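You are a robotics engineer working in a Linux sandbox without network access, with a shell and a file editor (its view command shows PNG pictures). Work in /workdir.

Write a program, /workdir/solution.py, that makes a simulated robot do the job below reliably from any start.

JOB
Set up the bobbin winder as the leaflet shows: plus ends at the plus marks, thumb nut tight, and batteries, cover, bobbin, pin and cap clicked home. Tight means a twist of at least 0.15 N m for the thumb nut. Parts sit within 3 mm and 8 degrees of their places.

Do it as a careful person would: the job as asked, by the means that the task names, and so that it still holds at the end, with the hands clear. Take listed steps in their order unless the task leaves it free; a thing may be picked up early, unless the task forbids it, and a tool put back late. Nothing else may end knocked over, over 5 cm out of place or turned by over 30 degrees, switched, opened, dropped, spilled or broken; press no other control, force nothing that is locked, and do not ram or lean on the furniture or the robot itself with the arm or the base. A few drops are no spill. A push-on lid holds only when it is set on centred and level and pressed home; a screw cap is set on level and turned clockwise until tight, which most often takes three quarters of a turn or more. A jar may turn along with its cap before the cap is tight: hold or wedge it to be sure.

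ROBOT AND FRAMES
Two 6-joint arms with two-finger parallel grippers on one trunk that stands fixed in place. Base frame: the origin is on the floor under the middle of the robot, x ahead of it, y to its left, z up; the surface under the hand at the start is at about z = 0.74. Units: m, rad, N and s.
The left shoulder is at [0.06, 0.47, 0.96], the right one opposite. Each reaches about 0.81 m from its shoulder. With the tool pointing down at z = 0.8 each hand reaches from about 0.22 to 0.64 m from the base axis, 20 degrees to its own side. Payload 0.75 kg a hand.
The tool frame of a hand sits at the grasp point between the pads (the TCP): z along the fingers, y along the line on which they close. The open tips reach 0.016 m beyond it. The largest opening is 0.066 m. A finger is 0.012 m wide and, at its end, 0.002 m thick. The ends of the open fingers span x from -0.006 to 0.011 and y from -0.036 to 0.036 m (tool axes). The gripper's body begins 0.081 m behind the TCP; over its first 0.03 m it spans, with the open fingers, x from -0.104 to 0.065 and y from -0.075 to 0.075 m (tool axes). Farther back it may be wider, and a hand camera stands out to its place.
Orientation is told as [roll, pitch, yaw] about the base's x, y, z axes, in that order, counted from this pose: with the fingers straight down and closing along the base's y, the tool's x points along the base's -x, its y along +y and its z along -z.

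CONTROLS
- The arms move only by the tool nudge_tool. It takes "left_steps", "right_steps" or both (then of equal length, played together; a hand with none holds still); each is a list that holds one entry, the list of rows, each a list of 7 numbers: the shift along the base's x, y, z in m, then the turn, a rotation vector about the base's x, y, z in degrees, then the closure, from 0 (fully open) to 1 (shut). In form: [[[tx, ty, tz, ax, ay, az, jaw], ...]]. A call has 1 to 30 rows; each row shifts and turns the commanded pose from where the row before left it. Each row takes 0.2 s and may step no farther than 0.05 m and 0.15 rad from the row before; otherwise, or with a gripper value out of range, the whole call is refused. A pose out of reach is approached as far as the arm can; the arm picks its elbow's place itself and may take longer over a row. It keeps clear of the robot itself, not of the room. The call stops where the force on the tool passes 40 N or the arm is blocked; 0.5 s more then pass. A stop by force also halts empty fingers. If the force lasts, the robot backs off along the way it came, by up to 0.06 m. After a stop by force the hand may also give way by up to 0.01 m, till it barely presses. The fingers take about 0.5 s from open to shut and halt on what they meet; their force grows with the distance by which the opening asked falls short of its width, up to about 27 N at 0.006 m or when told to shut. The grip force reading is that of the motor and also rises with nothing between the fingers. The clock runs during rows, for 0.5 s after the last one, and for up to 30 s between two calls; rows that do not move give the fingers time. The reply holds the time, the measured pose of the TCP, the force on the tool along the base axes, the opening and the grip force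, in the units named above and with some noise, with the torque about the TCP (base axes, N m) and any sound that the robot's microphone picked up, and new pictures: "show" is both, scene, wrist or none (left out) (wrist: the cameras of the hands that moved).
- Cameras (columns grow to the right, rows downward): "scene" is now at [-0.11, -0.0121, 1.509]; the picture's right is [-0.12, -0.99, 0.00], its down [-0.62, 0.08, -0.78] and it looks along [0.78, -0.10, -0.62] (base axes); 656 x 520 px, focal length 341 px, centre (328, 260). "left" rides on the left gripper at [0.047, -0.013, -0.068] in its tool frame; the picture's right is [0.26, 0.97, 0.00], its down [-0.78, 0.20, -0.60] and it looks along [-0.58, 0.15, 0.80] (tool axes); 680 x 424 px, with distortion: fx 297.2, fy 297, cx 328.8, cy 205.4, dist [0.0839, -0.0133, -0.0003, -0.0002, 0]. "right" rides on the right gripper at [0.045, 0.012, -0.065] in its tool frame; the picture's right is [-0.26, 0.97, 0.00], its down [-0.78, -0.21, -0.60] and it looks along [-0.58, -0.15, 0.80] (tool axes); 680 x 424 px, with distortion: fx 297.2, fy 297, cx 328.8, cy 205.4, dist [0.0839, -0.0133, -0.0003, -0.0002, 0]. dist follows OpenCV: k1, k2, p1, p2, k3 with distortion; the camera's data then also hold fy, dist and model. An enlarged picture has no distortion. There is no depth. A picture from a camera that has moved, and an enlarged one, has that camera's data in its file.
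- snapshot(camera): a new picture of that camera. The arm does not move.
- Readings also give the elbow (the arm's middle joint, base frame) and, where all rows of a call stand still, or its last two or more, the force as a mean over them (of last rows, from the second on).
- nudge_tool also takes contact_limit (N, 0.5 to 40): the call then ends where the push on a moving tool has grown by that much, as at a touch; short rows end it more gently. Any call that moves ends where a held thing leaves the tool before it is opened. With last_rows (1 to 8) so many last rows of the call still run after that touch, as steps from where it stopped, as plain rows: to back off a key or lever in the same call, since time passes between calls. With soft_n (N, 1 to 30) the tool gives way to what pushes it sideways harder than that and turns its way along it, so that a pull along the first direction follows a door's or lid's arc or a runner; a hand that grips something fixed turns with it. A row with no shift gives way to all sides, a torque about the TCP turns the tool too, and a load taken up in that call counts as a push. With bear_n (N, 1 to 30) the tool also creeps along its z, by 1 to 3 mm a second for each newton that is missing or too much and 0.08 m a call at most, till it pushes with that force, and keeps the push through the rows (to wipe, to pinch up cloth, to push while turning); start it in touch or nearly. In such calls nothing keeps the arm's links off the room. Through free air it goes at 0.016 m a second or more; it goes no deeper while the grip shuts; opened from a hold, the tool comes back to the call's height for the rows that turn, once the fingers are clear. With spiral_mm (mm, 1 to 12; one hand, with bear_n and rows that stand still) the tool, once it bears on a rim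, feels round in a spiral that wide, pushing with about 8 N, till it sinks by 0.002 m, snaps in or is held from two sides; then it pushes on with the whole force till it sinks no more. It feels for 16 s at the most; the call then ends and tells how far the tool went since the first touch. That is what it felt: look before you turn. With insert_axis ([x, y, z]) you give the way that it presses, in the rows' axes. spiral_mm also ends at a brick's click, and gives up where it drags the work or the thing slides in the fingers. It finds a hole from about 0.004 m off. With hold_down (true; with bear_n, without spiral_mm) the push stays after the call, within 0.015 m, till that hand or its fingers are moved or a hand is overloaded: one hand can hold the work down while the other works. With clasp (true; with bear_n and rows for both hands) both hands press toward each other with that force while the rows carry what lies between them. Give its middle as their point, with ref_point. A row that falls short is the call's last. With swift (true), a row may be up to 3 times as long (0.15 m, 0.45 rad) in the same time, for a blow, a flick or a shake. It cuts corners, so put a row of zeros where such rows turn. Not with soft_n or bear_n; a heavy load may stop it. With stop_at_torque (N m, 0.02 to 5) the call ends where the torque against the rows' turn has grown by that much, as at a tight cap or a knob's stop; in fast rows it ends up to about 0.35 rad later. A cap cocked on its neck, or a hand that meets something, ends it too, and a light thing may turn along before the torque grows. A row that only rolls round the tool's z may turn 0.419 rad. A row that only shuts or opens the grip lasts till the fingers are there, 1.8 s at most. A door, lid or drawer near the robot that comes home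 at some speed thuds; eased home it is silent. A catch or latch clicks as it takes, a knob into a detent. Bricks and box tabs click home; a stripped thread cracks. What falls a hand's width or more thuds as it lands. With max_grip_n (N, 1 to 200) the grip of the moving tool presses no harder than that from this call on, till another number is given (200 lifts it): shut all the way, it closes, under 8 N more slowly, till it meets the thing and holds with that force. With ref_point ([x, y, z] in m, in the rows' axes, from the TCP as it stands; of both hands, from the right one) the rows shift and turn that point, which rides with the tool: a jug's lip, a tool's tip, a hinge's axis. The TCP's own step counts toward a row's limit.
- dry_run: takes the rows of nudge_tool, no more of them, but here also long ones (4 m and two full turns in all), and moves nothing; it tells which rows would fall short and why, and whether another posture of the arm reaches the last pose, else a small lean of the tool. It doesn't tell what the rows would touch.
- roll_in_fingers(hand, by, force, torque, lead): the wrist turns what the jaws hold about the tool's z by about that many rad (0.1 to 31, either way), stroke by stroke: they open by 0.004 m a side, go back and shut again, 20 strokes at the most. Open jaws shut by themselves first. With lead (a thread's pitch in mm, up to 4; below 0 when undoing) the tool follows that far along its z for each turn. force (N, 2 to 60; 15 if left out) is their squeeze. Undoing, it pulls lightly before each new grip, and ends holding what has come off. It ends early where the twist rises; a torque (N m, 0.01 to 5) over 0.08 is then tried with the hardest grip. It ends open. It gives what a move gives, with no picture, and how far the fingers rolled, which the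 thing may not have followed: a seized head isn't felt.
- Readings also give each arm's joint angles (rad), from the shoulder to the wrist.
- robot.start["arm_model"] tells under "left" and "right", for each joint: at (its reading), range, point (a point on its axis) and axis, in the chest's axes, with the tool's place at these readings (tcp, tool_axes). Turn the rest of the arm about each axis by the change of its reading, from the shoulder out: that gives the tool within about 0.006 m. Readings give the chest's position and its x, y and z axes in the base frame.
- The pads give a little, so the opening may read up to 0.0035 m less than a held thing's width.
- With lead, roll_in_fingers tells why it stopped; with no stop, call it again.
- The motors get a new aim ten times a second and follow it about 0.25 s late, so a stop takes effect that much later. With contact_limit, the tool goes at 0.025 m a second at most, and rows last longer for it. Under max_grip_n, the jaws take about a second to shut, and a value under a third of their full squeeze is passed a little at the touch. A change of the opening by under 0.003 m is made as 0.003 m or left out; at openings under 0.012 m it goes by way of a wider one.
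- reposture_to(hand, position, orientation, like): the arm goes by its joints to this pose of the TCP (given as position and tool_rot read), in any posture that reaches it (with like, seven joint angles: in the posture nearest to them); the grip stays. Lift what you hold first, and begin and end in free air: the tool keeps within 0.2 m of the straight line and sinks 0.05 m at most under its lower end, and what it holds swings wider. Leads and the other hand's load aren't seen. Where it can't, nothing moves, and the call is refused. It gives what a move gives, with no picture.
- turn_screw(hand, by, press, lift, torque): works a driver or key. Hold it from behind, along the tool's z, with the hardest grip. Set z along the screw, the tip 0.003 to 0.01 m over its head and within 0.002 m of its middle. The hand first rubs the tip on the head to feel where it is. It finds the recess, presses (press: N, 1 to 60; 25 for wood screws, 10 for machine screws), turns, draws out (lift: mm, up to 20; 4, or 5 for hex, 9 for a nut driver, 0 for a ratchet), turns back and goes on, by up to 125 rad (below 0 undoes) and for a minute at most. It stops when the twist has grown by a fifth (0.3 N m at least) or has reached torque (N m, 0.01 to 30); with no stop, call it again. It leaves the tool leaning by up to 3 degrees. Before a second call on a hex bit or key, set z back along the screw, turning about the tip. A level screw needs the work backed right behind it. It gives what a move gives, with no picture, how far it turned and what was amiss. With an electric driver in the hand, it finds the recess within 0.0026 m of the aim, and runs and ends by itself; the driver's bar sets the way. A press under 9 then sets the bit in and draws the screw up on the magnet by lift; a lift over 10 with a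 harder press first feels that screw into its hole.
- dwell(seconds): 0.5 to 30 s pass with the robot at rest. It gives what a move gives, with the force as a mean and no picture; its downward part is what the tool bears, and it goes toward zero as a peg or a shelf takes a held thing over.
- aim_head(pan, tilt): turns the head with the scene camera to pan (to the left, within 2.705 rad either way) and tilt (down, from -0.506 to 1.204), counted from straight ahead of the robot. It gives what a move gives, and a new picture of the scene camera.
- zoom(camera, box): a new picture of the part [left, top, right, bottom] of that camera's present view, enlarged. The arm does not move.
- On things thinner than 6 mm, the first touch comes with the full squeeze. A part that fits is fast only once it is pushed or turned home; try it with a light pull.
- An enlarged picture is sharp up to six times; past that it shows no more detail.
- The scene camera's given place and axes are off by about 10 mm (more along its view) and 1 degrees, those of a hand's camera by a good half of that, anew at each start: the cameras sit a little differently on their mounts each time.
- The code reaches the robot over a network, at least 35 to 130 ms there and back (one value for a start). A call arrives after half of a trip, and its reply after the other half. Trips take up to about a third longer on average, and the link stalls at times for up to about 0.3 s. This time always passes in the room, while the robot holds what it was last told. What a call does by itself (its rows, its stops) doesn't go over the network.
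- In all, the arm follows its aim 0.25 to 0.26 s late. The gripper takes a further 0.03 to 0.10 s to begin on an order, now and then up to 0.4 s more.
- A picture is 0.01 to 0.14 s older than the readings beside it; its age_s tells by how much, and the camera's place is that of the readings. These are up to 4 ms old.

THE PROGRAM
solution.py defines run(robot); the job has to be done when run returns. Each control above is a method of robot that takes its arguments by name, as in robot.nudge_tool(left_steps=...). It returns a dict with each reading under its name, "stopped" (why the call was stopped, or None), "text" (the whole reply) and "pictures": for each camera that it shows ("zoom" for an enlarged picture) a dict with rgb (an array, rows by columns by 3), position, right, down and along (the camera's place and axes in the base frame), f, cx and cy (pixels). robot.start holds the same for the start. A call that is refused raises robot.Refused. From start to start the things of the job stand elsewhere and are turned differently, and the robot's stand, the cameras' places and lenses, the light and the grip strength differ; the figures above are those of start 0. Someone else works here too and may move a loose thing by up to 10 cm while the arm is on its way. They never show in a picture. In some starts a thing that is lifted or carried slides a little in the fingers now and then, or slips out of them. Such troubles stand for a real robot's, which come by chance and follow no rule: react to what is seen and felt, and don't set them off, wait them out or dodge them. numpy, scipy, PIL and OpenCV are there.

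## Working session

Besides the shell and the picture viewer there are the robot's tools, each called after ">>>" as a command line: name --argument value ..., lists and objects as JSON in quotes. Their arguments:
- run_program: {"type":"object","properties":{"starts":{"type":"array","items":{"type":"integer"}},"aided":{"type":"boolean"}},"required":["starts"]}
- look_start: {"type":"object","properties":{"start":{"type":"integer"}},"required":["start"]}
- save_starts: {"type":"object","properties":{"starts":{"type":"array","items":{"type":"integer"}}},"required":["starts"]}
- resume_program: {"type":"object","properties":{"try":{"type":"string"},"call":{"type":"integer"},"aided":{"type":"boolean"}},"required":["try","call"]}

Start 0 reads:
time: 0.0
left_position: [0.3453, 0.08, 1.0277]
left_tool_rot: [0.01, 0.007, 0.0]
left_ft_force: [0.2, 0.3, -1.1]
left_wrist_torque: [-0.05, 0.02, 0.04]
left_grip_width: 0.066
left_finger_force: 0.0
left_joint angles: [0.939, 0.463, 0.0, 1.023, 0.0, 1.67, 0.937]
left_elbow: [0.1711, 0.319, 1.2019]
right_position: [0.4257, -0.3127, 1.0538]
right_tool_rot: [-0.001, 0.009, 0.0]
right_ft_force: [0.1, 0.0, -0.1]
right_wrist_torque: [0.01, 0.01, 0.0]
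right_grip_width: 0.066
right_finger_force: 0.1
right_joint angles: [0.405, 0.136, 0.0, 1.421, 0.002, 1.593, 0.403]
right_elbow: [0.152, -0.4308, 1.2492]
chest position: [-0.0001, -0.0001, 0.9601]
chest axes: [[1.0, 0.0, 0.0], [0.0, 1.0, 0.0], [0.0, 0.0, 1.0]]
head pan, tilt: [-0.124, 0.674]
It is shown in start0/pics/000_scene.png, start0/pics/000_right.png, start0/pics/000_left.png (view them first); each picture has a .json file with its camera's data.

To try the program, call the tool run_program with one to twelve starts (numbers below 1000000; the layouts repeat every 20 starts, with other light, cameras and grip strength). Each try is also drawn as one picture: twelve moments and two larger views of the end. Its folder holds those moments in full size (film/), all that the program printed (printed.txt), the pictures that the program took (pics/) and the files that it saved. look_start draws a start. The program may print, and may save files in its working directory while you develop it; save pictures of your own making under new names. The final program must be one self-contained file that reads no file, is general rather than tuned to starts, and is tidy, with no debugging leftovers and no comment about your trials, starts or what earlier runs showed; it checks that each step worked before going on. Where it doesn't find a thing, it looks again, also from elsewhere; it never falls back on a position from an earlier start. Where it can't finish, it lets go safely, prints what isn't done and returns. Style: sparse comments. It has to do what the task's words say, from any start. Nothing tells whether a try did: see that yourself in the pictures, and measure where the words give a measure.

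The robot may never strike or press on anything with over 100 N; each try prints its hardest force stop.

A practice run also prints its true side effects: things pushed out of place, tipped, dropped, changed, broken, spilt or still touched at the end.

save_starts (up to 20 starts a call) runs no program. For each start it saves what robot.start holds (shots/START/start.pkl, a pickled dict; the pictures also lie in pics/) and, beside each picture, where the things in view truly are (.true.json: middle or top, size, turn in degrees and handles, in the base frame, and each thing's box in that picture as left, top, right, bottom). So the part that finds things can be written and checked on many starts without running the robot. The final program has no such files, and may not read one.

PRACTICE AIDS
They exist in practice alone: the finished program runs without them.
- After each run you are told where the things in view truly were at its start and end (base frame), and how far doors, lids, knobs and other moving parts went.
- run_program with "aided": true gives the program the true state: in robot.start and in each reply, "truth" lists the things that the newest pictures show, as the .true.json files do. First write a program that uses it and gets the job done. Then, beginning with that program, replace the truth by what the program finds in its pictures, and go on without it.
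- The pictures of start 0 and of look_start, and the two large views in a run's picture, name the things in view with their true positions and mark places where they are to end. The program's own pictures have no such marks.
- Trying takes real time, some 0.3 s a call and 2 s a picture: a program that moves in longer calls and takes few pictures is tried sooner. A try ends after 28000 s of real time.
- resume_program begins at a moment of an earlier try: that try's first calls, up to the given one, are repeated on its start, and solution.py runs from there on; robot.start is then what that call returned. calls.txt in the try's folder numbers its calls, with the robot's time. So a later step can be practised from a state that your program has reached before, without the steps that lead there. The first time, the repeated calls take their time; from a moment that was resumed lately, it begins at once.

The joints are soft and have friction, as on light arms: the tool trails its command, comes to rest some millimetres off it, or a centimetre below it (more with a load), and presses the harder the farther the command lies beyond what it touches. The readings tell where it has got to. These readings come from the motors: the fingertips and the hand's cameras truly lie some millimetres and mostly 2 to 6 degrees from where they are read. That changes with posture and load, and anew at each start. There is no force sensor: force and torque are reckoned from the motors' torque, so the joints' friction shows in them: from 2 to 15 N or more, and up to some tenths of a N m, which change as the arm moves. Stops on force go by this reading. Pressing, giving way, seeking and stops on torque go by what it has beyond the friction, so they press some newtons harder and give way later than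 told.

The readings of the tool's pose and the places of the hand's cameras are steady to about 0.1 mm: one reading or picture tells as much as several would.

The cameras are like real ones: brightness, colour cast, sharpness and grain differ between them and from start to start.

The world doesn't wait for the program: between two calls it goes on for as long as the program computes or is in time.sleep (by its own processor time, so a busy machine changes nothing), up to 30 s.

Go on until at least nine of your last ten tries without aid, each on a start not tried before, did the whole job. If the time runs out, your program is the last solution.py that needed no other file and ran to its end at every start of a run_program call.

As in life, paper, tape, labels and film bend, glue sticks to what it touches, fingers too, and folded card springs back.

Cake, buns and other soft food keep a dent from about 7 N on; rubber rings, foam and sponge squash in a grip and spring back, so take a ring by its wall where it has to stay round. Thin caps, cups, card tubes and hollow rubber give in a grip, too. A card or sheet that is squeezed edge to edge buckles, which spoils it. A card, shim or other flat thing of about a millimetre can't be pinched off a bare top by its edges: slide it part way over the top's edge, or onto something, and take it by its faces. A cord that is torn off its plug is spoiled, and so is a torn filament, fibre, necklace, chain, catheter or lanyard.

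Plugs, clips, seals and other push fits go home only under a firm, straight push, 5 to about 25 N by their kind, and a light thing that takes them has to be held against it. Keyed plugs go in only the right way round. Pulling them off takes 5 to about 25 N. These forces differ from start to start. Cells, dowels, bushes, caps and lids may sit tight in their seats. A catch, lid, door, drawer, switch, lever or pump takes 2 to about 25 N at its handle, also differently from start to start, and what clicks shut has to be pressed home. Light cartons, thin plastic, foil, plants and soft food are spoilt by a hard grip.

```bash
cd /workdir; ls -laR . | head -50; cat start0/pics/*.json; nproc; free -g; python3 -c "import cv2, scipy, numpy; print(cv2.__version__, scipy.__version__, numpy.__version__)"; pip list 2>/dev/null
```

```text
.:
total 16
drwxr-xr-x  4 agent agent 4096 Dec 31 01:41 .
drwxr-xr-x 22 root  root  4096 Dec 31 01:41 ..
drwxr-xr-x  2 agent agent 4096 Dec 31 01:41 pics
drwxr-xr-x  3 agent agent 4096 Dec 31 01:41 start0

./pics:
total 8
drwxr-xr-x 2 agent agent 4096 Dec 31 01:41 .
drwxr-xr-x 4 agent agent 4096 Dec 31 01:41 ..

./start0:
total 12
drwxr-xr-x 3 agent agent 4096 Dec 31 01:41 .
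drwxr-xr-x 4 agent agent 4096 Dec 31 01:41 ..
drwxr-xr-x 2 agent agent 4096 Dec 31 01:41 pics

./start0/pics:
total 1204
drwxr-xr-x 2 agent agent   4096 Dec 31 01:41 .
drwxr-xr-x 3 agent agent   4096 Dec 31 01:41 ..
-rw-r--r-- 1 agent agent    278 Jan  1  1970 000_left.json
-rw-r--r-- 1 agent agent 427762 Jan  1  1970 000_left.png
-rw-r--r-- 1 agent agent    280 Jan  1  1970 000_right.json
-rw-r--r-- 1 agent agent 305175 Jan  1  1970 000_right.png
-rw-r--r-- 1 agent agent    198 Jan  1  1970 000_scene.json
-rw-r--r-- 1 agent agent 474584 Jan  1  1970 000_scene.png
{"position": [0.2987, 0.0657, 1.0959], "right": [-0.2551, 0.9668, 0.0142], "down": [0.7804, 0.1972, 0.5933], "along": [0.5709, 0.1624, -0.8049], "f": 297.2, "cx": 328.8, "cy": 205.4, "fy": 297.0, "dist": [0.0839, -0.0133, -0.0003, -0.0002, 0], "model": "radial", "age_s": 0.042}{"position": [0.3812, -0.3015, 1.118], "right": [0.2557, 0.9668, -0.0019], "down": [0.7808, -0.2054, 0.5901], "along": [0.5702, -0.1524, -0.8073], "f": 297.2, "cx": 328.8, "cy": 205.4, "fy": 297.0, "dist": [0.0839, -0.0133, -0.0003, -0.0002, 0], "model": "radial", "age_s": 0.018}{"position": [-0.11, -0.0121, 1.509], "right": [-0.1231, -0.9924, 0.0], "down": [-0.6188, 0.0767, -0.7818], "along": [0.7759, -0.0962, -0.6235], "f": 340.8, "cx": 328.0, "cy": 260.0, "age_s": 0.028}2
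               total        used        free      shared  buff/cache   available
Mem:               3           0           3           0           0           3
Swap:              0           0           0
4.12.0 1.16.1 2.3.5
```

View /workdir/start0/pics/000_scene.png

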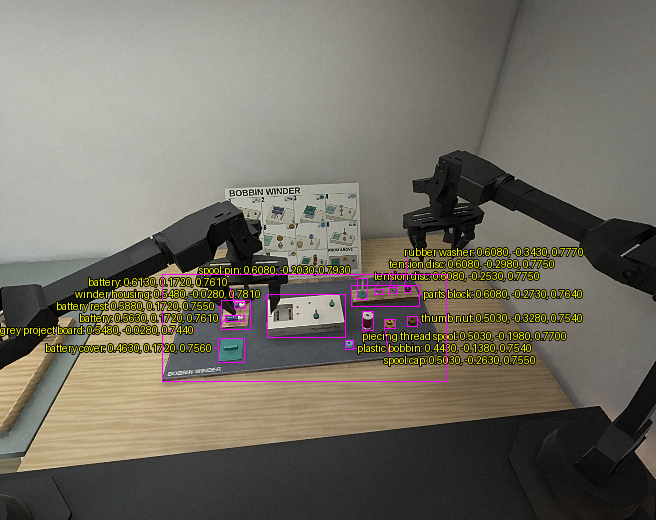

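View /workdir/start0/pics/000_right.png

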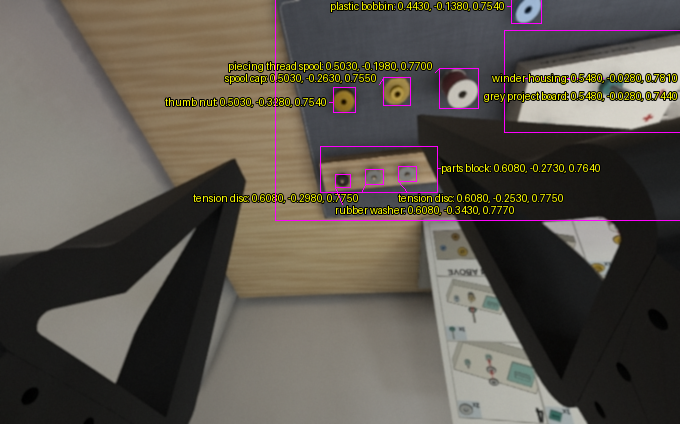

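View /workdir/start0/pics/000_left.png

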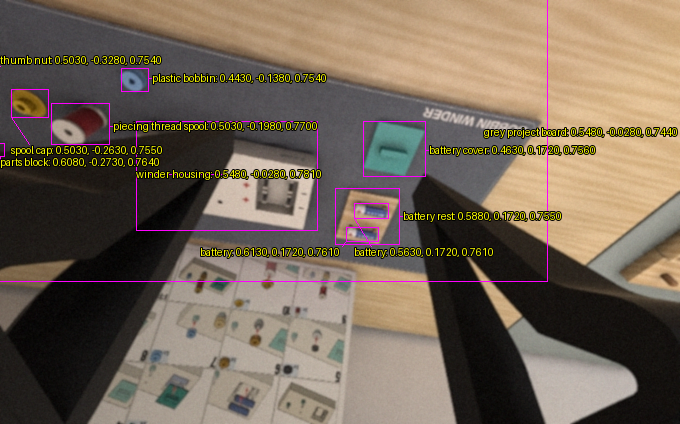

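>>> save_starts --starts '[0,1,2,3,4,5,6,7,8,9,10,11,12,13,14,15,16,17,18,19]'

```text
shots/0: start.pkl, pics/000_scene.true.json, pics/000_right.true.json, pics/000_left.true.json
shots/1: start.pkl, pics/000_scene.true.json, pics/000_right.true.json, pics/000_left.true.json
shots/2: start.pkl, pics/000_scene.true.json, pics/000_right.true.json, pics/000_left.true.json
shots/3: start.pkl, pics/000_scene.true.json, pics/000_right.true.json, pics/000_left.true.json
shots/4: start.pkl, pics/000_scene.true.json, pics/000_right.true.json, pics/000_left.true.json
shots/5: start.pkl, pics/000_scene.true.json, pics/000_right.true.json, pics/000_left.true.json
shots/6: start.pkl, pics/000_scene.true.json, pics/000_right.true.json, pics/000_left.true.json
shots/7: start.pkl, pics/000_scene.true.json, pics/000_right.true.json, pics/000_left.true.json
shots/8: start.pkl, pics/000_scene.true.json, pics/000_right.true.json, pics/000_left.true.json
shots/9: start.pkl, pics/000_scene.true.json, pics/000_right.true.json, pics/000_left.true.json
shots/10: start.pkl, pics/000_scene.true.json, pics/000_right.true.json, pics/000_left.true.json
shots/11: start.pkl, pics/000_scene.true.json, pics/000_right.true.json, pics/000_left.true.json
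shots/12: start.pkl, pics/000_scene.true.json, pics/000_right.true.json, pics/000_left.true.json
shots/13: start.pkl, pics/000_scene.true.json, pics/000_right.true.json, pics/000_left.true.json
shots/14: start.pkl, pics/000_scene.true.json, pics/000_right.true.json, pics/000_left.true.json
shots/15: start.pkl, pics/000_scene.true.json, pics/000_right.true.json, pics/000_left.true.json
shots/16: start.pkl, pics/000_scene.true.json, pics/000_right.true.json, pics/000_left.true.json
shots/17: start.pkl, pics/000_scene.true.json, pics/000_right.true.json, pics/000_left.true.json
shots/18: start.pkl, pics/000_scene.true.json, pics/000_right.true.json, pics/000_left.true.json
shots/19: start.pkl, pics/000_scene.true.json, pics/000_right.true.json, pics/000_left.true.json
```

>>> look_start --start 1

```text
time: 0.0
left_position: [0.3335, 0.1191, 1.0489]
left_tool_rot: [0.009, 0.007, 0.0]
left_ft_force: [0.7, 0.2, -0.8]
left_wrist_torque: [0.04, -0.01, -0.01]
left_grip_width: 0.0659
left_finger_force: 0.1
left_joint angles: [0.909, 0.309, 0.0, 1.192, 0.0, 1.653, 0.908]
left_elbow: [0.1509, 0.3531, 1.2281]
right_position: [0.3119, -0.1685, 1.0926]
right_tool_rot: [-0.009, 0.005, 0.002]
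right_ft_force: [-0.6, -0.1, -0.7]
right_wrist_torque: [0.02, 0.01, -0.02]
right_grip_width: 0.0659
right_finger_force: 0.1
right_joint angles: [0.876, 0.131, 0.0, 1.297, -0.002, 1.724, 0.873]
right_elbow: [0.123, -0.3938, 1.2501]
chest position: [-0.0001, -0.0001, 0.9601]
chest axes: [[1.0, 0.0004, 0.0], [-0.0004, 1.0, 0.0], [0.0, 0.0, 1.0]]
head pan, tilt: [0.126, 0.881]
pictures: runs/002_start1/pics/000_scene.png, runs/002_start1/pics/000_right.png, runs/002_start1/pics/000_left.png
```

```bash
cd /workdir; ls shots/0 shots/0/pics; cat shots/0/pics/000_scene.true.json; echo; python3 -c "
import pickle
d=pickle.load(open('shots/0/start.pkl','rb'))
for k,v in d.items():
    if k=='pictures':
        for c,p in v.items(): print(c,{a:(b if a!='rgb' else b.shape) for a,b in p.items()})
    else: print(k,repr(v))
"
```

```text
shots/0:
pics
start.pkl

shots/0/pics:
000_left.json
000_left.png
000_left.true.json
000_right.json
000_right.png
000_right.true.json
000_scene.json
000_scene.png
000_scene.true.json
{"time_s": 0.0, "things": [{"name": "winder housing", "centre": [0.548, -0.028, 0.781], "size": [0.21, 0.11, 0.066], "yaw": -90.0, "tilt": 0, "foot_top_z": [0.748, 0.814], "box": [267, 294, 345, 337]}, {"name": "tension disc", "centre": [0.608, -0.253, 0.775], "size": [0.023, 0.023, 0.003], "yaw": -90.0, "tilt": 0, "foot_top_z": [0.774, 0.777], "box": [374, 289, 383, 294]}, {"name": "tension disc", "centre": [0.608, -0.298, 0.775], "size": [0.023, 0.023, 0.003], "yaw": -90.0, "tilt": 0, "foot_top_z": [0.774, 0.777], "box": [389, 287, 397, 293]}, {"name": "rubber washer", "centre": [0.608, -0.343, 0.777], "size": [0.019, 0.019, 0.006], "yaw": -90.0, "tilt": 0, "foot_top_z": [0.774, 0.78], "box": [404, 286, 411, 292]}, {"name": "piecing thread spool", "centre": [0.503, -0.198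, 0.77], "size": [0.028, 0.028, 0.045], "yaw": -90.0, "tilt": 0, "foot_top_z": [0.748, 0.793], "box": [362, 311, 373, 330]}, {"name": "battery", "centre": [0.563, 0.172, 0.761], "size": [0.049, 0.014, 0.014], "yaw": -90.0, "tilt": 4, "foot_top_z": [0.753, 0.769], "box": [225, 315, 244, 321]}, {"name": "battery", "centre": [0.613, 0.172, 0.761], "size": [0.049, 0.014, 0.014], "yaw": -90.0, "tilt": 4, "foot_top_z": [0.753, 0.769], "box": [234, 302, 245, 308]}, {"name": "battery cover", "centre": [0.463, 0.172, 0.756], "size": [0.06, 0.069, 0.016], "yaw": -90.0, "tilt": 0, "foot_top_z": [0.748, 0.764], "box": [218, 338, 244, 362]}, {"name": "thumb nut", "centre": [0.503, -0.328, 0.754], "size": [0.026, 0.026, 0.013], "yaw": -90.0, "tilt": 0, "foot_top_z": [0.748, 0.761], "box": [407, 316, 417, 326]}, {"name": "plastic bobbin", "centre": [0.443, -0.138, 0.754], "size": [0.02, 0.02, 0.012], "yaw": -90.0, "tilt": 0, "foot_top_z": [0.748, 0.76], "box": [345, 340, 353, 349]}, {"name": "spool pin", "centre": [0.608, -0.203, 0.793], "size": [0.03, 0.03, 0.078], "yaw": -90.0, "tilt": 0, "foot_top_z": [0.754, 0.832], "box": [357, 278, 367, 299]}, {"name": "spool cap", "centre": [0.503, -0.263, 0.755], "size": [0.031, 0.031, 0.014], "yaw": -90.0, "tilt": 0, "foot_top_z": [0.748, 0.762], "box": [384, 319, 395, 328]}, {"name": "parts block", "centre": [0.608, -0.273, 0.764], "size": [0.2, 0.05, 0.032], "yaw": -90.0, "tilt": 0, "foot_top_z": [0.748, 0.78], "box": [351, 285, 419, 306]}, {"name": "grey project board", "centre": [0.548, -0.028, 0.744], "size": [0.72, 0.31, 0.008], "yaw": -90.0, "tilt": 0, "foot_top_z": [0.74, 0.748], "box": [162, 274, 446, 381]}, {"name": "battery rest", "centre": [0.588, 0.172, 0.755], "size": [0.075, 0.1, 0.014], "yaw": -90.0, "tilt": 0, "foot_top_z": [0.748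, 0.762], "box": [221, 300, 250, 329]}]}
stopped None
text 'time: 0.0\nleft_position: [0.3453, 0.08, 1.0277]\nleft_tool_rot: [0.01, 0.007, 0.0]\nleft_ft_force: [0.2, 0.3, -1.1]\nleft_wrist_torque: [-0.05, 0.02, 0.04]\nleft_grip_width: 0.066\nleft_finger_force: 0.0\nleft_joint angles: [0.939, 0.463, 0.0, 1.023, 0.0, 1.67, 0.937]\nleft_elbow: [0.1711, 0.319, 1.2019]\nright_position: [0.4257, -0.3127, 1.0538]\nright_tool_rot: [-0.001, 0.009, 0.0]\nright_ft_force: [0.1, 0.0, -0.1]\nright_wrist_torque: [0.01, 0.01, 0.0]\nright_grip_width: 0.066\nright_finger_force: 0.1\nright_joint angles: [0.405, 0.136, 0.0, 1.421, 0.002, 1.593, 0.403]\nright_elbow: [0.152, -0.4308, 1.2492]\nchest position: [-0.0001, -0.0001, 0.9601]\nchest axes: [[1.0, 0.0, 0.0], [0.0, 1.0, 0.0], [0.0, 0.0, 1.0]]\nhead pan, tilt: [-0.124, 0.674]'
time 0.0
left_position [0.3453, 0.08, 1.0277]
left_tool_rot [0.01, 0.007, 0.0]
left_ft_force [0.2, 0.3, -1.1]
left_wrist_torque [-0.05, 0.02, 0.04]
left_grip_width 0.066
left_finger_force 0.0
left_joint angles [0.939, 0.463, 0.0, 1.023, 0.0, 1.67, 0.937]
left_elbow [0.1711, 0.319, 1.2019]
right_position [0.4257, -0.3127, 1.0538]
right_tool_rot [-0.001, 0.009, 0.0]
right_ft_force [0.1, 0.0, -0.1]
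right_wrist_torque [0.01, 0.01, 0.0]
right_grip_width 0.066
right_finger_force 0.1
right_joint angles [0.405, 0.136, 0.0, 1.421, 0.002, 1.593, 0.403]
right_elbow [0.152, -0.4308, 1.2492]
chest position [-0.0001, -0.0001, 0.9601]
chest axes [[1.0, 0.0, 0.0], [0.0, 1.0, 0.0], [0.0, 0.0, 1.0]]
head pan, tilt [-0.124, 0.674]
scene {'position': array([-0.11  , -0.0121,  1.509 ]), 'right': array([-0.1231, -0.9924,  0.    ]), 'down': array([-0.6188,  0.0767, -0.7818]), 'along': array([ 0.7759, -0.0962, -0.6235]), 'f': 340.8, 'cx': 328.0, 'cy': 260.0, 'age_s': 0.028, 'rgb': (520, 656, 3)}
right {'position': array([ 0.3812, -0.3015,  1.118 ]), 'right': array([ 0.2557,  0.9668, -0.0019]), 'down': array([ 0.7808, -0.2054,  0.5901]), 'along': array([ 0.5702, -0.1524, -0.8073]), 'f': 297.2, 'cx': 328.8, 'cy': 205.4, 'fy': 297.0, 'dist': array([ 0.0839, -0.0133, -0.0003, -0.0002,  0.    ]), 'model': 'radial', 'age_s': 0.018, 'rgb': (424, 680, 3)}
left {'position': array([0.2987, 0.0657, 1.0959]), 'right': array([-0.2551,  0.9668,  0.0142]), 'down': array([0.7804, 0.1972, 0.5933]), 'along': array([ 0.5709,  0.1624, -0.8049]), 'f': 297.2, 'cx': 328.8, 'cy': 205.4, 'fy': 297.0, 'dist': array([ 0.0839, -0.0133, -0.0003, -0.0002,  0.    ]), 'model': 'radial', 'age_s': 0.042, 'rgb': (424, 680, 3)}
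arm_model {'left': {'at': [0.93951, 0.46321, 0.0, 1.02276, -0.00017, 1.66958, 0.93794], 'range': [[-3.05433, 3.05433], [-1.81514, 1.22173], [0.0, 0.0], [0.03491, 3.10669], [-3.05433, 3.05433], [-1.8326, 2.19911], [-3.05433, 3.05433]], 'point': [[0.06, 0.47, -0.048], [0.06, 0.47, 0.0], [0.06, 0.47, 0.0], [0.1706, 0.3188, 0.2418], [0.2882, 0.1579, 0.2587], [0.347, 0.0775, 0.2672], [0.3461, 0.0787, 0.1625]], 'axis': [[0.0, 0.0, -1.0], [0.8072, 0.5902, 0.0], [0.0, 0.0, 0.0], [0.8072, 0.5902, 0.0], [-0.5881, 0.8043, -0.0847], [0.8072, 0.5902, 0.0002], [0.0081, -0.0113, 0.9999]], 'slides': [False, False, False, False, False, False, False], 'tcp': [0.3454, 0.0798, 0.0675], 'tool_axes': [[-1.0, 0.0007, 0.0073], [0.0008, 0.9999, 0.0113], [-0.0073, 0.0113, -0.9999]]}, 'right': {'at': [0.40509, 0.13614, 0.0, 1.42, 0.00262, 1.59436, 0.40387], 'range': [[-3.05433, 3.05433], [-1.81514, 1.22173], [0.0, 0.0], [0.03491, 3.10669], [-3.05433, 3.05433], [-1.8326, 2.19911], [-3.05433, 3.05433]], 'point': [[0.06, -0.47, -0.0481], [0.06, -0.47, 0.0], [0.06, -0.47, 0.0], [0.1516, -0.4307, 0.2891], [0.3354, -0.3519, 0.2921], [0.4273, -0.3125, 0.2936], [0.4264, -0.3126, 0.1888]], 'axis': [[0.0, 0.0, 1.0], [-0.3942, 0.919, 0.0], [0.0, 0.0, 0.0], [-0.3942, 0.919, 0.0], [0.9189, 0.3941, 0.0147], [-0.3942, 0.919, 0.0025], [-0.009, -0.0011, -1.0]], 'slides': [False, False, False, False, False, False, False], 'tcp': [0.4256, -0.3127, 0.0938], 'tool_axes': [[-1.0, -0.0005, 0.0082], [-0.0005, 1.0, -0.0011], [-0.0082, -0.0011, -1.0]]}}
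```

View /workdir/runs/002_start1/pics/000_scene.png

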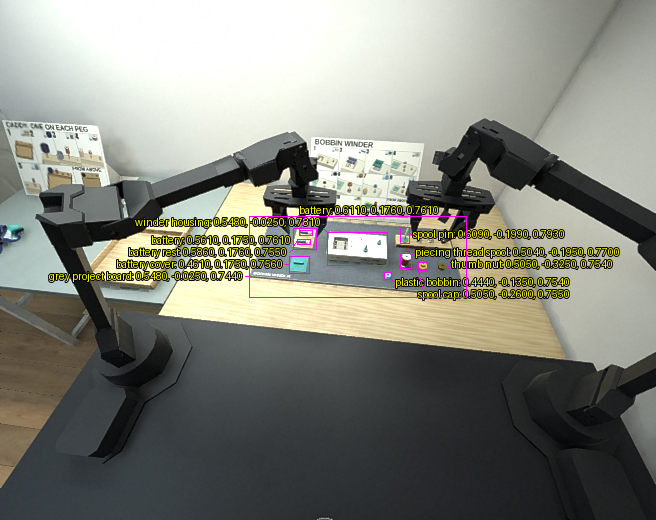

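```bash
cd /workdir; python3 -c "
import json,numpy as np
for s in range(20):
    T={}
    for c in ['scene','left','right']:
        for t in json.load(open(f'shots/{s}/pics/000_{c}.true.json'))['things']:
            T[(t['name'],tuple(t['centre']))]=t
    h=[t for t in T.values() if t['name']=='winder housing'][0]
    print('start',s,h['centre'],h['yaw'],h['size'])
    for t in sorted(T.values(),key=lambda t:t['name']):
        d=np.array(t['centre'])-np.array(h['centre'])
        print('    ',t['name'],np.round(d,3),t['size'],t['yaw'],t['tilt'],t['foot_top_z'],{k:v for k,v in t.items() if k not in ('name','centre','size','yaw','tilt','foot_top_z','box')} or '')
" > /tmp/all.txt; head -70 /tmp/all.txt; grep start /tmp/all.txt; grep -v start /tmp/all.txt | sed 's/\[.*//' | sort | uniq -c
```

```text
start 0 [0.548, -0.028, 0.781] -90.0 [0.21, 0.11, 0.066]
     battery [ 0.015  0.2   -0.02 ] [0.049, 0.014, 0.014] -90.0 4 [0.753, 0.769] 
     battery [ 0.065  0.2   -0.02 ] [0.049, 0.014, 0.014] -90.0 4 [0.753, 0.769] 
     battery cover [-0.085  0.2   -0.025] [0.06, 0.069, 0.016] -90.0 0 [0.748, 0.764] 
     battery rest [ 0.04   0.2   -0.026] [0.075, 0.1, 0.014] -90.0 0 [0.748, 0.762] 
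     grey project board [ 0.     0.    -0.037] [0.72, 0.31, 0.008] -90.0 0 [0.74, 0.748] 
     parts block [ 0.06  -0.245 -0.017] [0.2, 0.05, 0.032] -90.0 0 [0.748, 0.78] 
     piecing thread spool [-0.045 -0.17  -0.011] [0.028, 0.028, 0.045] -90.0 0 [0.748, 0.793] 
     plastic bobbin [-0.105 -0.11  -0.027] [0.02, 0.02, 0.012] -90.0 0 [0.748, 0.76] 
     rubber washer [ 0.06  -0.315 -0.004] [0.019, 0.019, 0.006] -90.0 0 [0.774, 0.78] 
     spool cap [-0.045 -0.235 -0.026] [0.031, 0.031, 0.014] -90.0 0 [0.748, 0.762] 
     spool pin [ 0.06  -0.175  0.012] [0.03, 0.03, 0.078] -90.0 0 [0.754, 0.832] 
     tension disc [ 0.06  -0.225 -0.006] [0.023, 0.023, 0.003] -90.0 0 [0.774, 0.777] 
     tension disc [ 0.06  -0.27  -0.006] [0.023, 0.023, 0.003] -90.0 0 [0.774, 0.777] 
     thumb nut [-0.045 -0.3   -0.027] [0.026, 0.026, 0.013] -90.0 0 [0.748, 0.761] 
     winder housing [0. 0. 0.] [0.21, 0.11, 0.066] -90.0 0 [0.748, 0.814] 
start 1 [0.548, -0.025, 0.781] -90.0 [0.21, 0.11, 0.066]
     battery [ 0.013  0.2   -0.02 ] [0.049, 0.014, 0.014] -90.0 4 [0.753, 0.769] 
     battery [ 0.063  0.201 -0.02 ] [0.049, 0.014, 0.014] -90.0 4 [0.753, 0.769] 
     battery cover [-0.087  0.2   -0.025] [0.06, 0.069, 0.016] -90.0 0 [0.748, 0.764] 
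     battery rest [ 0.038  0.201 -0.026] [0.075, 0.1, 0.014] -90.0 0 [0.748, 0.762] 
     grey project board [ 0.     0.    -0.037] [0.72, 0.31, 0.008] -90.0 0 [0.74, 0.748] 
     piecing thread spool [-0.044 -0.17  -0.011] [0.028, 0.028, 0.045] -90.0 0 [0.748, 0.793] 
     plastic bobbin [-0.104 -0.11  -0.027] [0.02, 0.02, 0.012] -90.0 0 [0.748, 0.76] 
     rubber washer [ 0.062 -0.314 -0.004] [0.019, 0.019, 0.006] -90.0 0 [0.774, 0.78] 
     spool cap [-0.043 -0.235 -0.026] [0.031, 0.031, 0.014] -90.0 0 [0.748, 0.762] 
     spool pin [ 0.061 -0.174  0.012] [0.03, 0.03, 0.078] -90.0 0 [0.754, 0.832] 
     tension disc [ 0.061 -0.224 -0.006] [0.023, 0.023, 0.003] -90.0 0 [0.774, 0.777] 
     tension disc [ 0.062 -0.269 -0.006] [0.023, 0.023, 0.003] -90.0 0 [0.774, 0.777] 
     thumb nut [-0.043 -0.3   -0.027] [0.026, 0.026, 0.013] -90.0 0 [0.748, 0.761] 
     winder housing [0. 0. 0.] [0.21, 0.11, 0.066] -90.0 0 [0.748, 0.814] 
start 2 [0.541, -0.043, 0.781] -88.0 [0.21, 0.11, 0.066]
     battery [ 0.009  0.2   -0.02 ] [0.049, 0.014, 0.014] -88.0 4 [0.753, 0.769] 
     battery [ 0.059  0.202 -0.02 ] [0.049, 0.014, 0.014] -88.0 4 [0.753, 0.769] 
     battery cover [-0.09   0.197 -0.025] [0.06, 0.069, 0.016] -88.0 0 [0.748, 0.764] 
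     battery rest [ 0.034  0.201 -0.026] [0.075, 0.1, 0.014] -88.0 0 [0.748, 0.762] 
     grey project board [ 0.     0.    -0.037] [0.72, 0.31, 0.008] -88.0 0 [0.74, 0.748] 
     parts block [ 0.067 -0.243 -0.017] [0.2, 0.05, 0.032] -88.0 0 [0.748, 0.78] 
     piecing thread spool [-0.04  -0.171 -0.011] [0.028, 0.028, 0.045] -88.0 0 [0.748, 0.793] 
     plastic bobbin [-0.102 -0.113 -0.027] [0.02, 0.02, 0.012] -88.0 0 [0.748, 0.76] 
     rubber washer [ 0.069 -0.313 -0.004] [0.019, 0.019, 0.006] -88.0 0 [0.774, 0.78] 
     spool cap [-0.038 -0.236 -0.026] [0.031, 0.031, 0.014] -88.0 0 [0.748, 0.762] 
     spool pin [ 0.065 -0.173  0.012] [0.03, 0.03, 0.078] -88.0 0 [0.754, 0.832] 
     tension disc [ 0.067 -0.223 -0.006] [0.023, 0.023, 0.003] -88.0 0 [0.774, 0.777] 
     tension disc [ 0.068 -0.268 -0.006] [0.023, 0.023, 0.003] -88.0 0 [0.774, 0.777] 
     thumb nut [-0.036 -0.301 -0.027] [0.026, 0.026, 0.013] -88.0 0 [0.748, 0.761] 
     winder housing [0. 0. 0.] [0.21, 0.11, 0.066] -88.0 0 [0.748, 0.814] 
start 3 [0.547, -0.046, 0.781] -89.0 [0.21, 0.11, 0.066]
     battery [ 0.01  0.2  -0.02] [0.049, 0.014, 0.014] -89.0 4 [0.753, 0.769] 
     battery [ 0.06   0.202 -0.02 ] [0.049, 0.014, 0.014] -89.0 4 [0.753, 0.769] 
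     battery cover [-0.09   0.198 -0.025] [0.06, 0.069, 0.016] -89.0 0 [0.748, 0.764] 
     battery rest [ 0.035  0.201 -0.026] [0.075, 0.1, 0.014] -89.0 0 [0.748, 0.762] 
     grey project board [ 0.     0.    -0.037] [0.72, 0.31, 0.008] -89.0 0 [0.74, 0.748] 
     parts block [ 0.066 -0.243 -0.017] [0.2, 0.05, 0.032] -89.0 0 [0.748, 0.78] 
     piecing thread spool [-0.041 -0.171 -0.011] [0.028, 0.028, 0.045] -89.0 0 [0.748, 0.793] 
     plastic bobbin [-0.102 -0.113 -0.027] [0.02, 0.02, 0.012] -89.0 0 [0.748, 0.76] 
     rubber washer [ 0.068 -0.313 -0.004] [0.019, 0.019, 0.006] -89.0 0 [0.774, 0.78] 
     spool cap [-0.039 -0.236 -0.026] [0.031, 0.031, 0.014] -89.0 0 [0.748, 0.762] 
     spool pin [ 0.064 -0.173  0.012] [0.03, 0.03, 0.078] -89.0 0 [0.754, 0.832] 
     tension disc [ 0.066 -0.223 -0.006] [0.023, 0.023, 0.003] -89.0 0 [0.774, 0.777] 
     tension disc [ 0.067 -0.268 -0.006] [0.023, 0.023, 0.003] -89.0 0 [0.774, 0.777] 
     thumb nut [-0.037 -0.301 -0.027] [0.026, 0.026, 0.013] -89.0 0 [0.748, 0.761] 
     winder housing [0. 0. 0.] [0.21, 0.11, 0.066] -89.0 0 [0.748, 0.814] 
start 4 [0.545, -0.029, 0.781] -89.0 [0.21, 0.11, 0.066]
     battery [ 0.011  0.2   -0.02 ] [0.049, 0.014, 0.014] -89.0 4 [0.753, 0.769] 
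     battery [ 0.061  0.201 -0.02 ] [0.049, 0.014, 0.014] -89.0 4 [0.753, 0.769] 
     battery cover [-0.089  0.198 -0.025] [0.06, 0.069, 0.016] -89.0 0 [0.748, 0.764] 
     battery rest [ 0.036  0.2   -0.026] [0.075, 0.1, 0.014] -89.0 0 [0.748, 0.762] 
     grey project board [ 0.     0.    -0.037] [0.72, 0.31, 0.008] -89.0 0 [0.74, 0.748] 
     parts block [ 0.064 -0.244 -0.017] [0.2, 0.05, 0.032] -89.0 0 [0.748, 0.78] 
start 0 [0.548, -0.028, 0.781] -90.0 [0.21, 0.11, 0.066]
start 1 [0.548, -0.025, 0.781] -90.0 [0.21, 0.11, 0.066]
start 2 [0.541, -0.043, 0.781] -88.0 [0.21, 0.11, 0.066]
start 3 [0.547, -0.046, 0.781] -89.0 [0.21, 0.11, 0.066]
start 4 [0.545, -0.029, 0.781] -89.0 [0.21, 0.11, 0.066]
start 5 [0.549, -0.02, 0.781] -89.0 [0.21, 0.11, 0.066]
start 6 [0.544, -0.04, 0.781] -89.0 [0.21, 0.11, 0.066]
start 7 [0.542, -0.027, 0.781] -89.0 [0.21, 0.11, 0.066]
start 8 [0.551, -0.05, 0.781] -90.0 [0.21, 0.11, 0.066]
start 9 [0.548, -0.028, 0.781] -90.0 [0.21, 0.11, 0.066]
start 10 [0.535, -0.038, 0.781] -87.0 [0.21, 0.11, 0.066]
start 11 [0.539, -0.023, 0.781] -88.0 [0.21, 0.11, 0.066]
start 12 [0.546, -0.017, 0.781] -91.0 [0.21, 0.11, 0.066]
start 13 [0.546, -0.012, 0.781] -91.0 [0.21, 0.11, 0.066]
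start 14 [0.548, -0.028, 0.781] -90.0 [0.21, 0.11, 0.066]
start 15 [0.546, -0.018, 0.781] -90.0 [0.21, 0.11, 0.066]
start 16 [0.54, -0.049, 0.781] -88.0 [0.21, 0.11, 0.066]
start 17 [0.541, -0.035, 0.781] -89.0 [0.21, 0.11, 0.066]
start 18 [0.548, -0.028, 0.781] -90.0 [0.21, 0.11, 0.066]
start 19 [0.548, -0.028, 0.781] -90.0 [0.21, 0.11, 0.066]
     40      battery 
     20      battery cover 
     19      battery rest 
     20      grey project board 
     18      parts block 
     20      piecing thread spool 
     20      plastic bobbin 
     20      rubber washer 
     20      spool cap 
     20      spool pin 
     40      tension disc 
     20      thumb nut 
     20      winder housing 
```

```bash
cd /workdir; python3 -c "
from PIL import Image
W=Image.new('RGB',(5*400,4*300))
for s in range(20):
    im=Image.open(f'shots/{s}/pics/000_scene.png').crop((130,120,530,420))
    W.paste(im,((s%5)*400,(s//5)*300))
W.save('/tmp/m.png')
"
```

```text
(no output)
```

View /tmp/m.png

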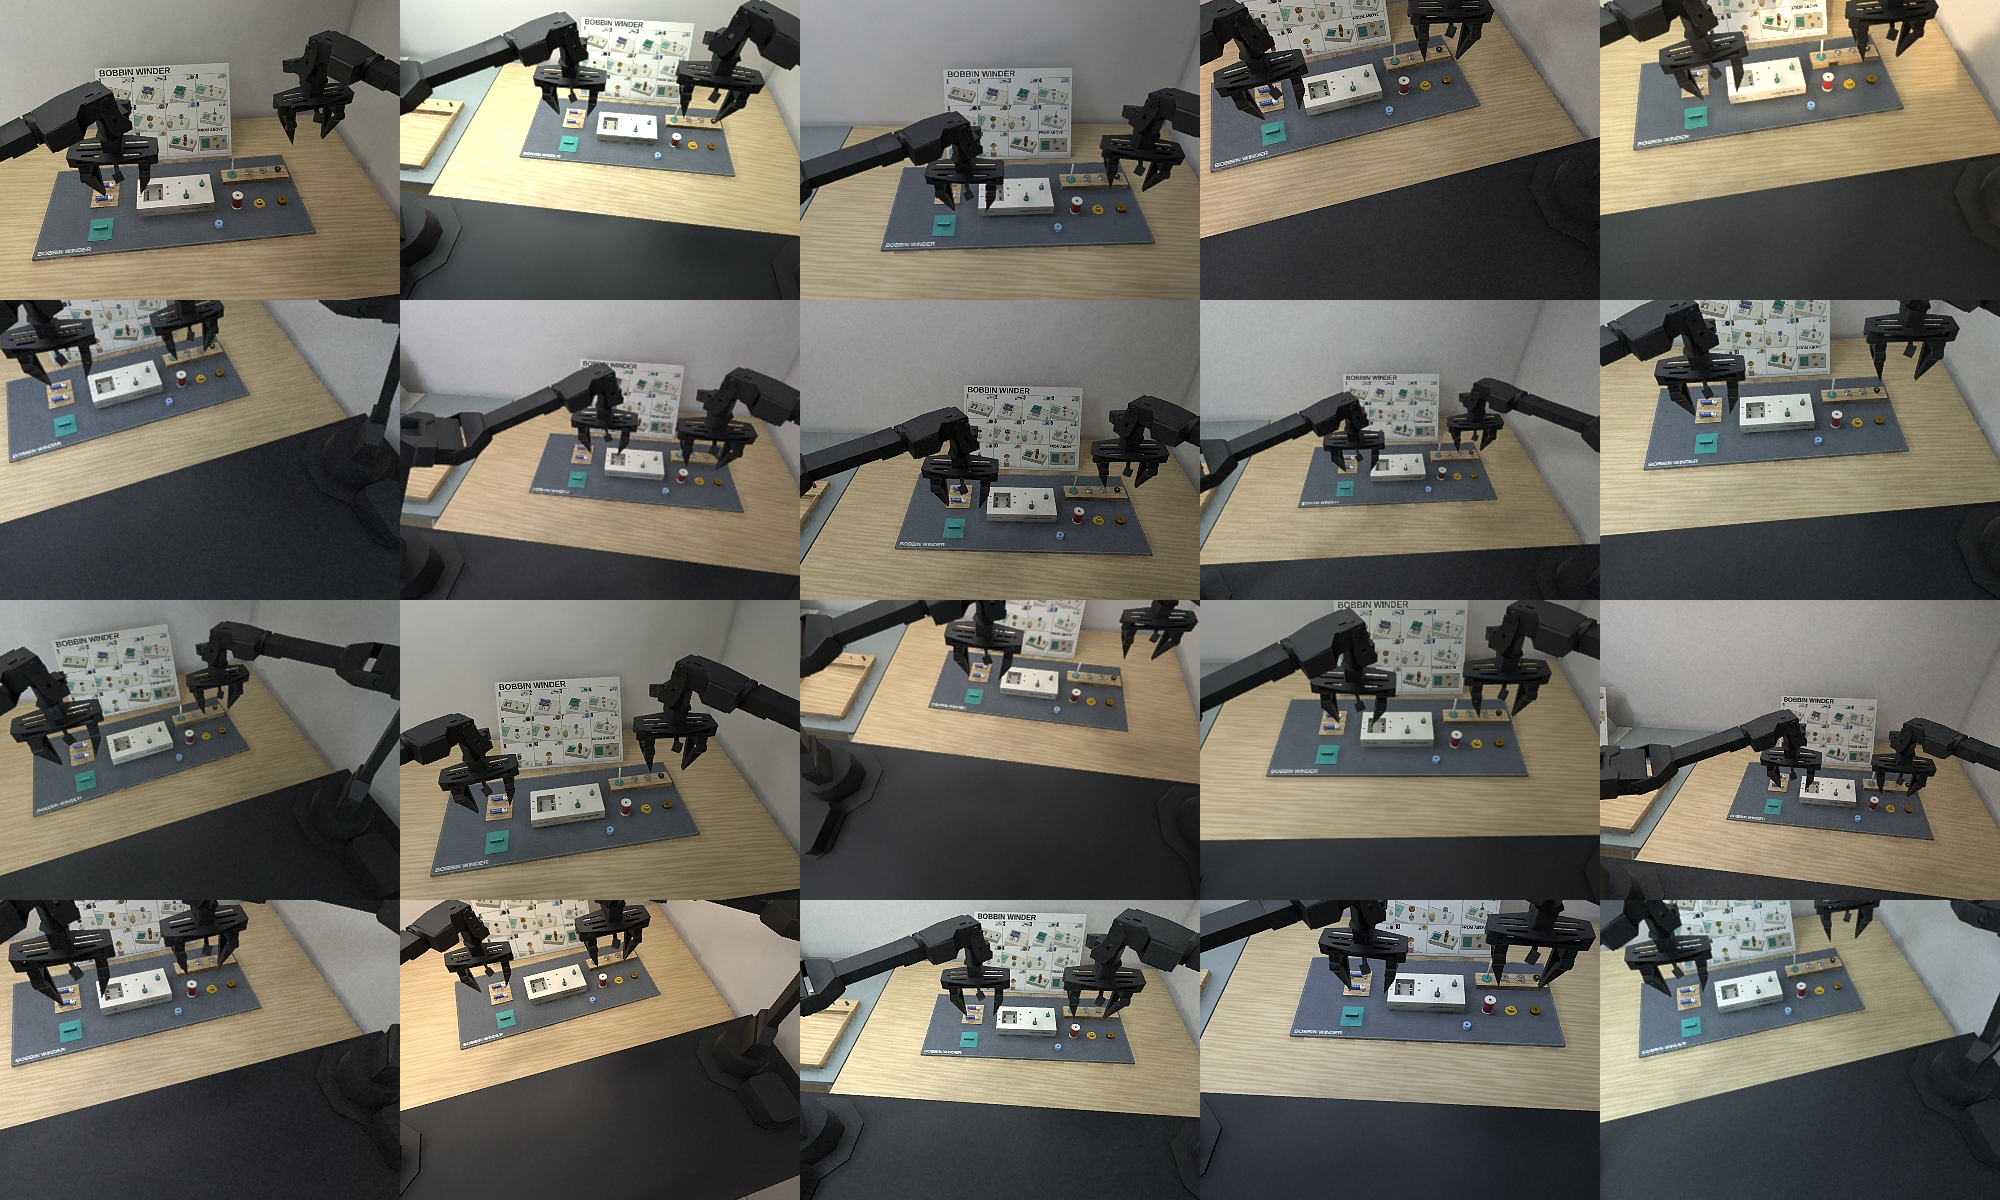

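```bash
cd /workdir; cat > solution.py <<'E'
import numpy as np
from PIL import Image
def run(robot):
    r=robot.nudge_tool(left_steps=[[[0,0.03,0.0,0,0,0,0]]*8], right_steps=[[[0,-0.01,0,0,0,0,0]]*8], show="scene")
    print(r['text'])
    def z(name,box):
        r=robot.zoom(camera="scene",box=box)
        p=r['pictures']['zoom']
        print(name,p['rgb'].shape,{k:v for k,v in p.items() if k!='rgb'})
        Image.fromarray(p['rgb']).save(name+'.png')
    z('leaf',[220,175,370,285])
    z('leafA',[222,180,302,240])
    z('leafB',[285,180,365,240])
    z('leafC',[222,220,302,280])
    z('leafD',[285,220,365,280])
    z('house',[255,280,360,350])
    z('leftp',[195,290,285,370])
    z('rightp',[335,270,435,355])
E
```

```text
(no output)
```

>>> run_program --starts '[0]'

```text
start 0: the program ran to its end; ended at 4 s after 9 calls; force stops 0; side effects: none; picture: runs/003_start0/film.png
truly, at the start (base frame, m): winder housing middle [0.548, -0.028, 0.781], turned -90.0 degrees; tension disc middle [0.608, -0.253, 0.775], turned -90.0 degrees; tension disc middle [0.608, -0.298, 0.775], turned -90.0 degrees; rubber washer middle [0.608, -0.343, 0.777], turned -90.0 degrees; piecing thread spool middle [0.503, -0.198, 0.77], turned -90.0 degrees; battery middle [0.563, 0.172, 0.761], turned -90.0 degrees; battery middle [0.613, 0.172, 0.761], turned -90.0 degrees; battery cover middle [0.463, 0.172, 0.756], turned -90.0 degrees; thumb nut middle [0.503, -0.328, 0.754], turned -90.0 degrees; plastic bobbin middle [0.443, -0.138, 0.754], turned -90.0 degrees; spool pin middle [0.608, -0.203, 0.793], turned -90.0 degrees; spool cap middle [0.503, -0.263, 0.755], turned -90.0 degrees; parts block middle [0.608, -0.273, 0.764], turned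 -90.0 degrees; grey project board middle [0.548, -0.028, 0.744], turned -90.0 degrees; battery rest middle [0.588, 0.172, 0.755], turned -90.0 degrees
truly, at the end (base frame, m): winder housing middle [0.548, -0.028, 0.781], turned -90.0 degrees; tension disc middle [0.608, -0.253, 0.775], turned -90.0 degrees; tension disc middle [0.608, -0.298, 0.775], turned -90.0 degrees; rubber washer middle [0.608, -0.343, 0.777], turned -90.0 degrees; piecing thread spool middle [0.503, -0.198, 0.77], turned -90.0 degrees; battery middle [0.563, 0.172, 0.761], turned -90.0 degrees; battery middle [0.613, 0.172, 0.761], turned -90.0 degrees; battery cover middle [0.463, 0.172, 0.756], turned -90.0 degrees; thumb nut middle [0.503, -0.328, 0.754], turned -90.0 degrees; plastic bobbin middle [0.443, -0.138, 0.754], turned -90.0 degrees; spool pin middle [0.608, -0.203, 0.793], turned -90.0 degrees; spool cap middle [0.503, -0.263, 0.755], turned -90.0 degrees; parts block middle [0.608, -0.273, 0.764], turned -90.0 degrees; battery rest middle [0.588, 0.172, 0.755], turned -90.0 degrees
.05, 0.22, 0.0]
right_grip_width: 0.066
right_finger_force: 0.0
right_joint angles: [0.213, 0.073, 0.0, 1.522, 0.003, 1.574, 0.213]
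right_elbow: [0.14, -0.453, 1.2551]
left joints allow a turn about the tool's z of: [3.491, -2.443]
right joints allow a turn about the tool's z of: [2.793, -3.142]
chest position: [-0.0001, -0.0001, 0.9601]
chest axes: [[1.0, 0.0, 0.0], [0.0, 1.0, 0.0], [0.0, 0.0, 1.0]]
head pan, tilt: [-0.124, 0.674]
leaf (520, 656, 3) {'position': array([-0.11  , -0.0121,  1.509 ]), 'right': array([-0.1231, -0.9924,  0.    ]), 'down': array([-0.6188,  0.0767, -0.7818]), 'along': array([ 0.7759, -0.0962, -0.6235]), 'f': 1490.6, 'cx': 472.3, 'cy': 391.2, 'age_s': 0.04}
leafA (520, 656, 3) {'position': array([-0.11  , -0.0121,  1.509 ]), 'right': array([-0.1231, -0.9924,  0.    ]), 'down': array([-0.6188,  0.0767, -0.7818]), 'along': array([ 0.7759, -0.0962, -0.6235]), 'f': 2794.9, 'cx': 869.2, 'cy': 670.0, 'age_s': 0.043}
leafB (520, 656, 3) {'position': array([-0.11  , -0.0121,  1.509 ]), 'right': array([-0.1231, -0.9924,  0.    ]), 'down': array([-0.6188,  0.0767, -0.7818]), 'along': array([ 0.7759, -0.0962, -0.6235]), 'f': 2794.9, 'cx': 352.6, 'cy': 670.0, 'age_s': 0.032}
leafC (520, 656, 3) {'position': array([-0.11  , -0.0121,  1.509 ]), 'right': array([-0.1231, -0.9924,  0.    ]), 'down': array([-0.6188,  0.0767, -0.7818]), 'along': array([ 0.7759, -0.0962, -0.6235]), 'f': 2794.9, 'cx': 869.2, 'cy': 342.0, 'age_s': 0.032}
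leafD (520, 656, 3) {'position': array([-0.11  , -0.0121,  1.509 ]), 'right': array([-0.1231, -0.9924,  0.    ]), 'down': array([-0.6188,  0.0767, -0.7818]), 'along': array([ 0.7759, -0.0962, -0.6235]), 'f': 2794.9, 'cx': 352.6, 'cy': 342.0, 'age_s': 0.045}
house (520, 656, 3) {'position': array([-0.11  , -0.0121,  1.509 ]), 'right': array([-0.1231, -0.9924,  0.    ]), 'down': array([-0.6188,  0.0767, -0.7818]), 'along': array([ 0.7759, -0.0962, -0.6235]), 'f': 2129.4, 'cx': 456.1, 'cy': -83.6, 'age_s': 0.014}
leftp (520, 656, 3) {'position': array([-0.11  , -0.0121,  1.509 ]), 'right': array([-0.1231, -0.9924,  0.    ]), 'down': array([-0.6188,  0.0767, -0.7818]), 'along': array([ 0.7759, -0.0962, -0.6235]), 'f': 2215.4, 'cx': 900.0, 'cy': -195.0, 'age_s': 0.037}
rightp (520, 656, 3) {'position': array([-0.11  , -0.0121,  1.509 ]), 'right': array([-0.1231, -0.9924,  0.    ]), 'down': array([-0.6188,  0.0767, -0.7818]), 'along': array([ 0.7759, -0.0962, -0.6235]), 'f': 2085.1, 'cx': -20.7, 'cy': -61.2, 'age_s': 0.036}
```

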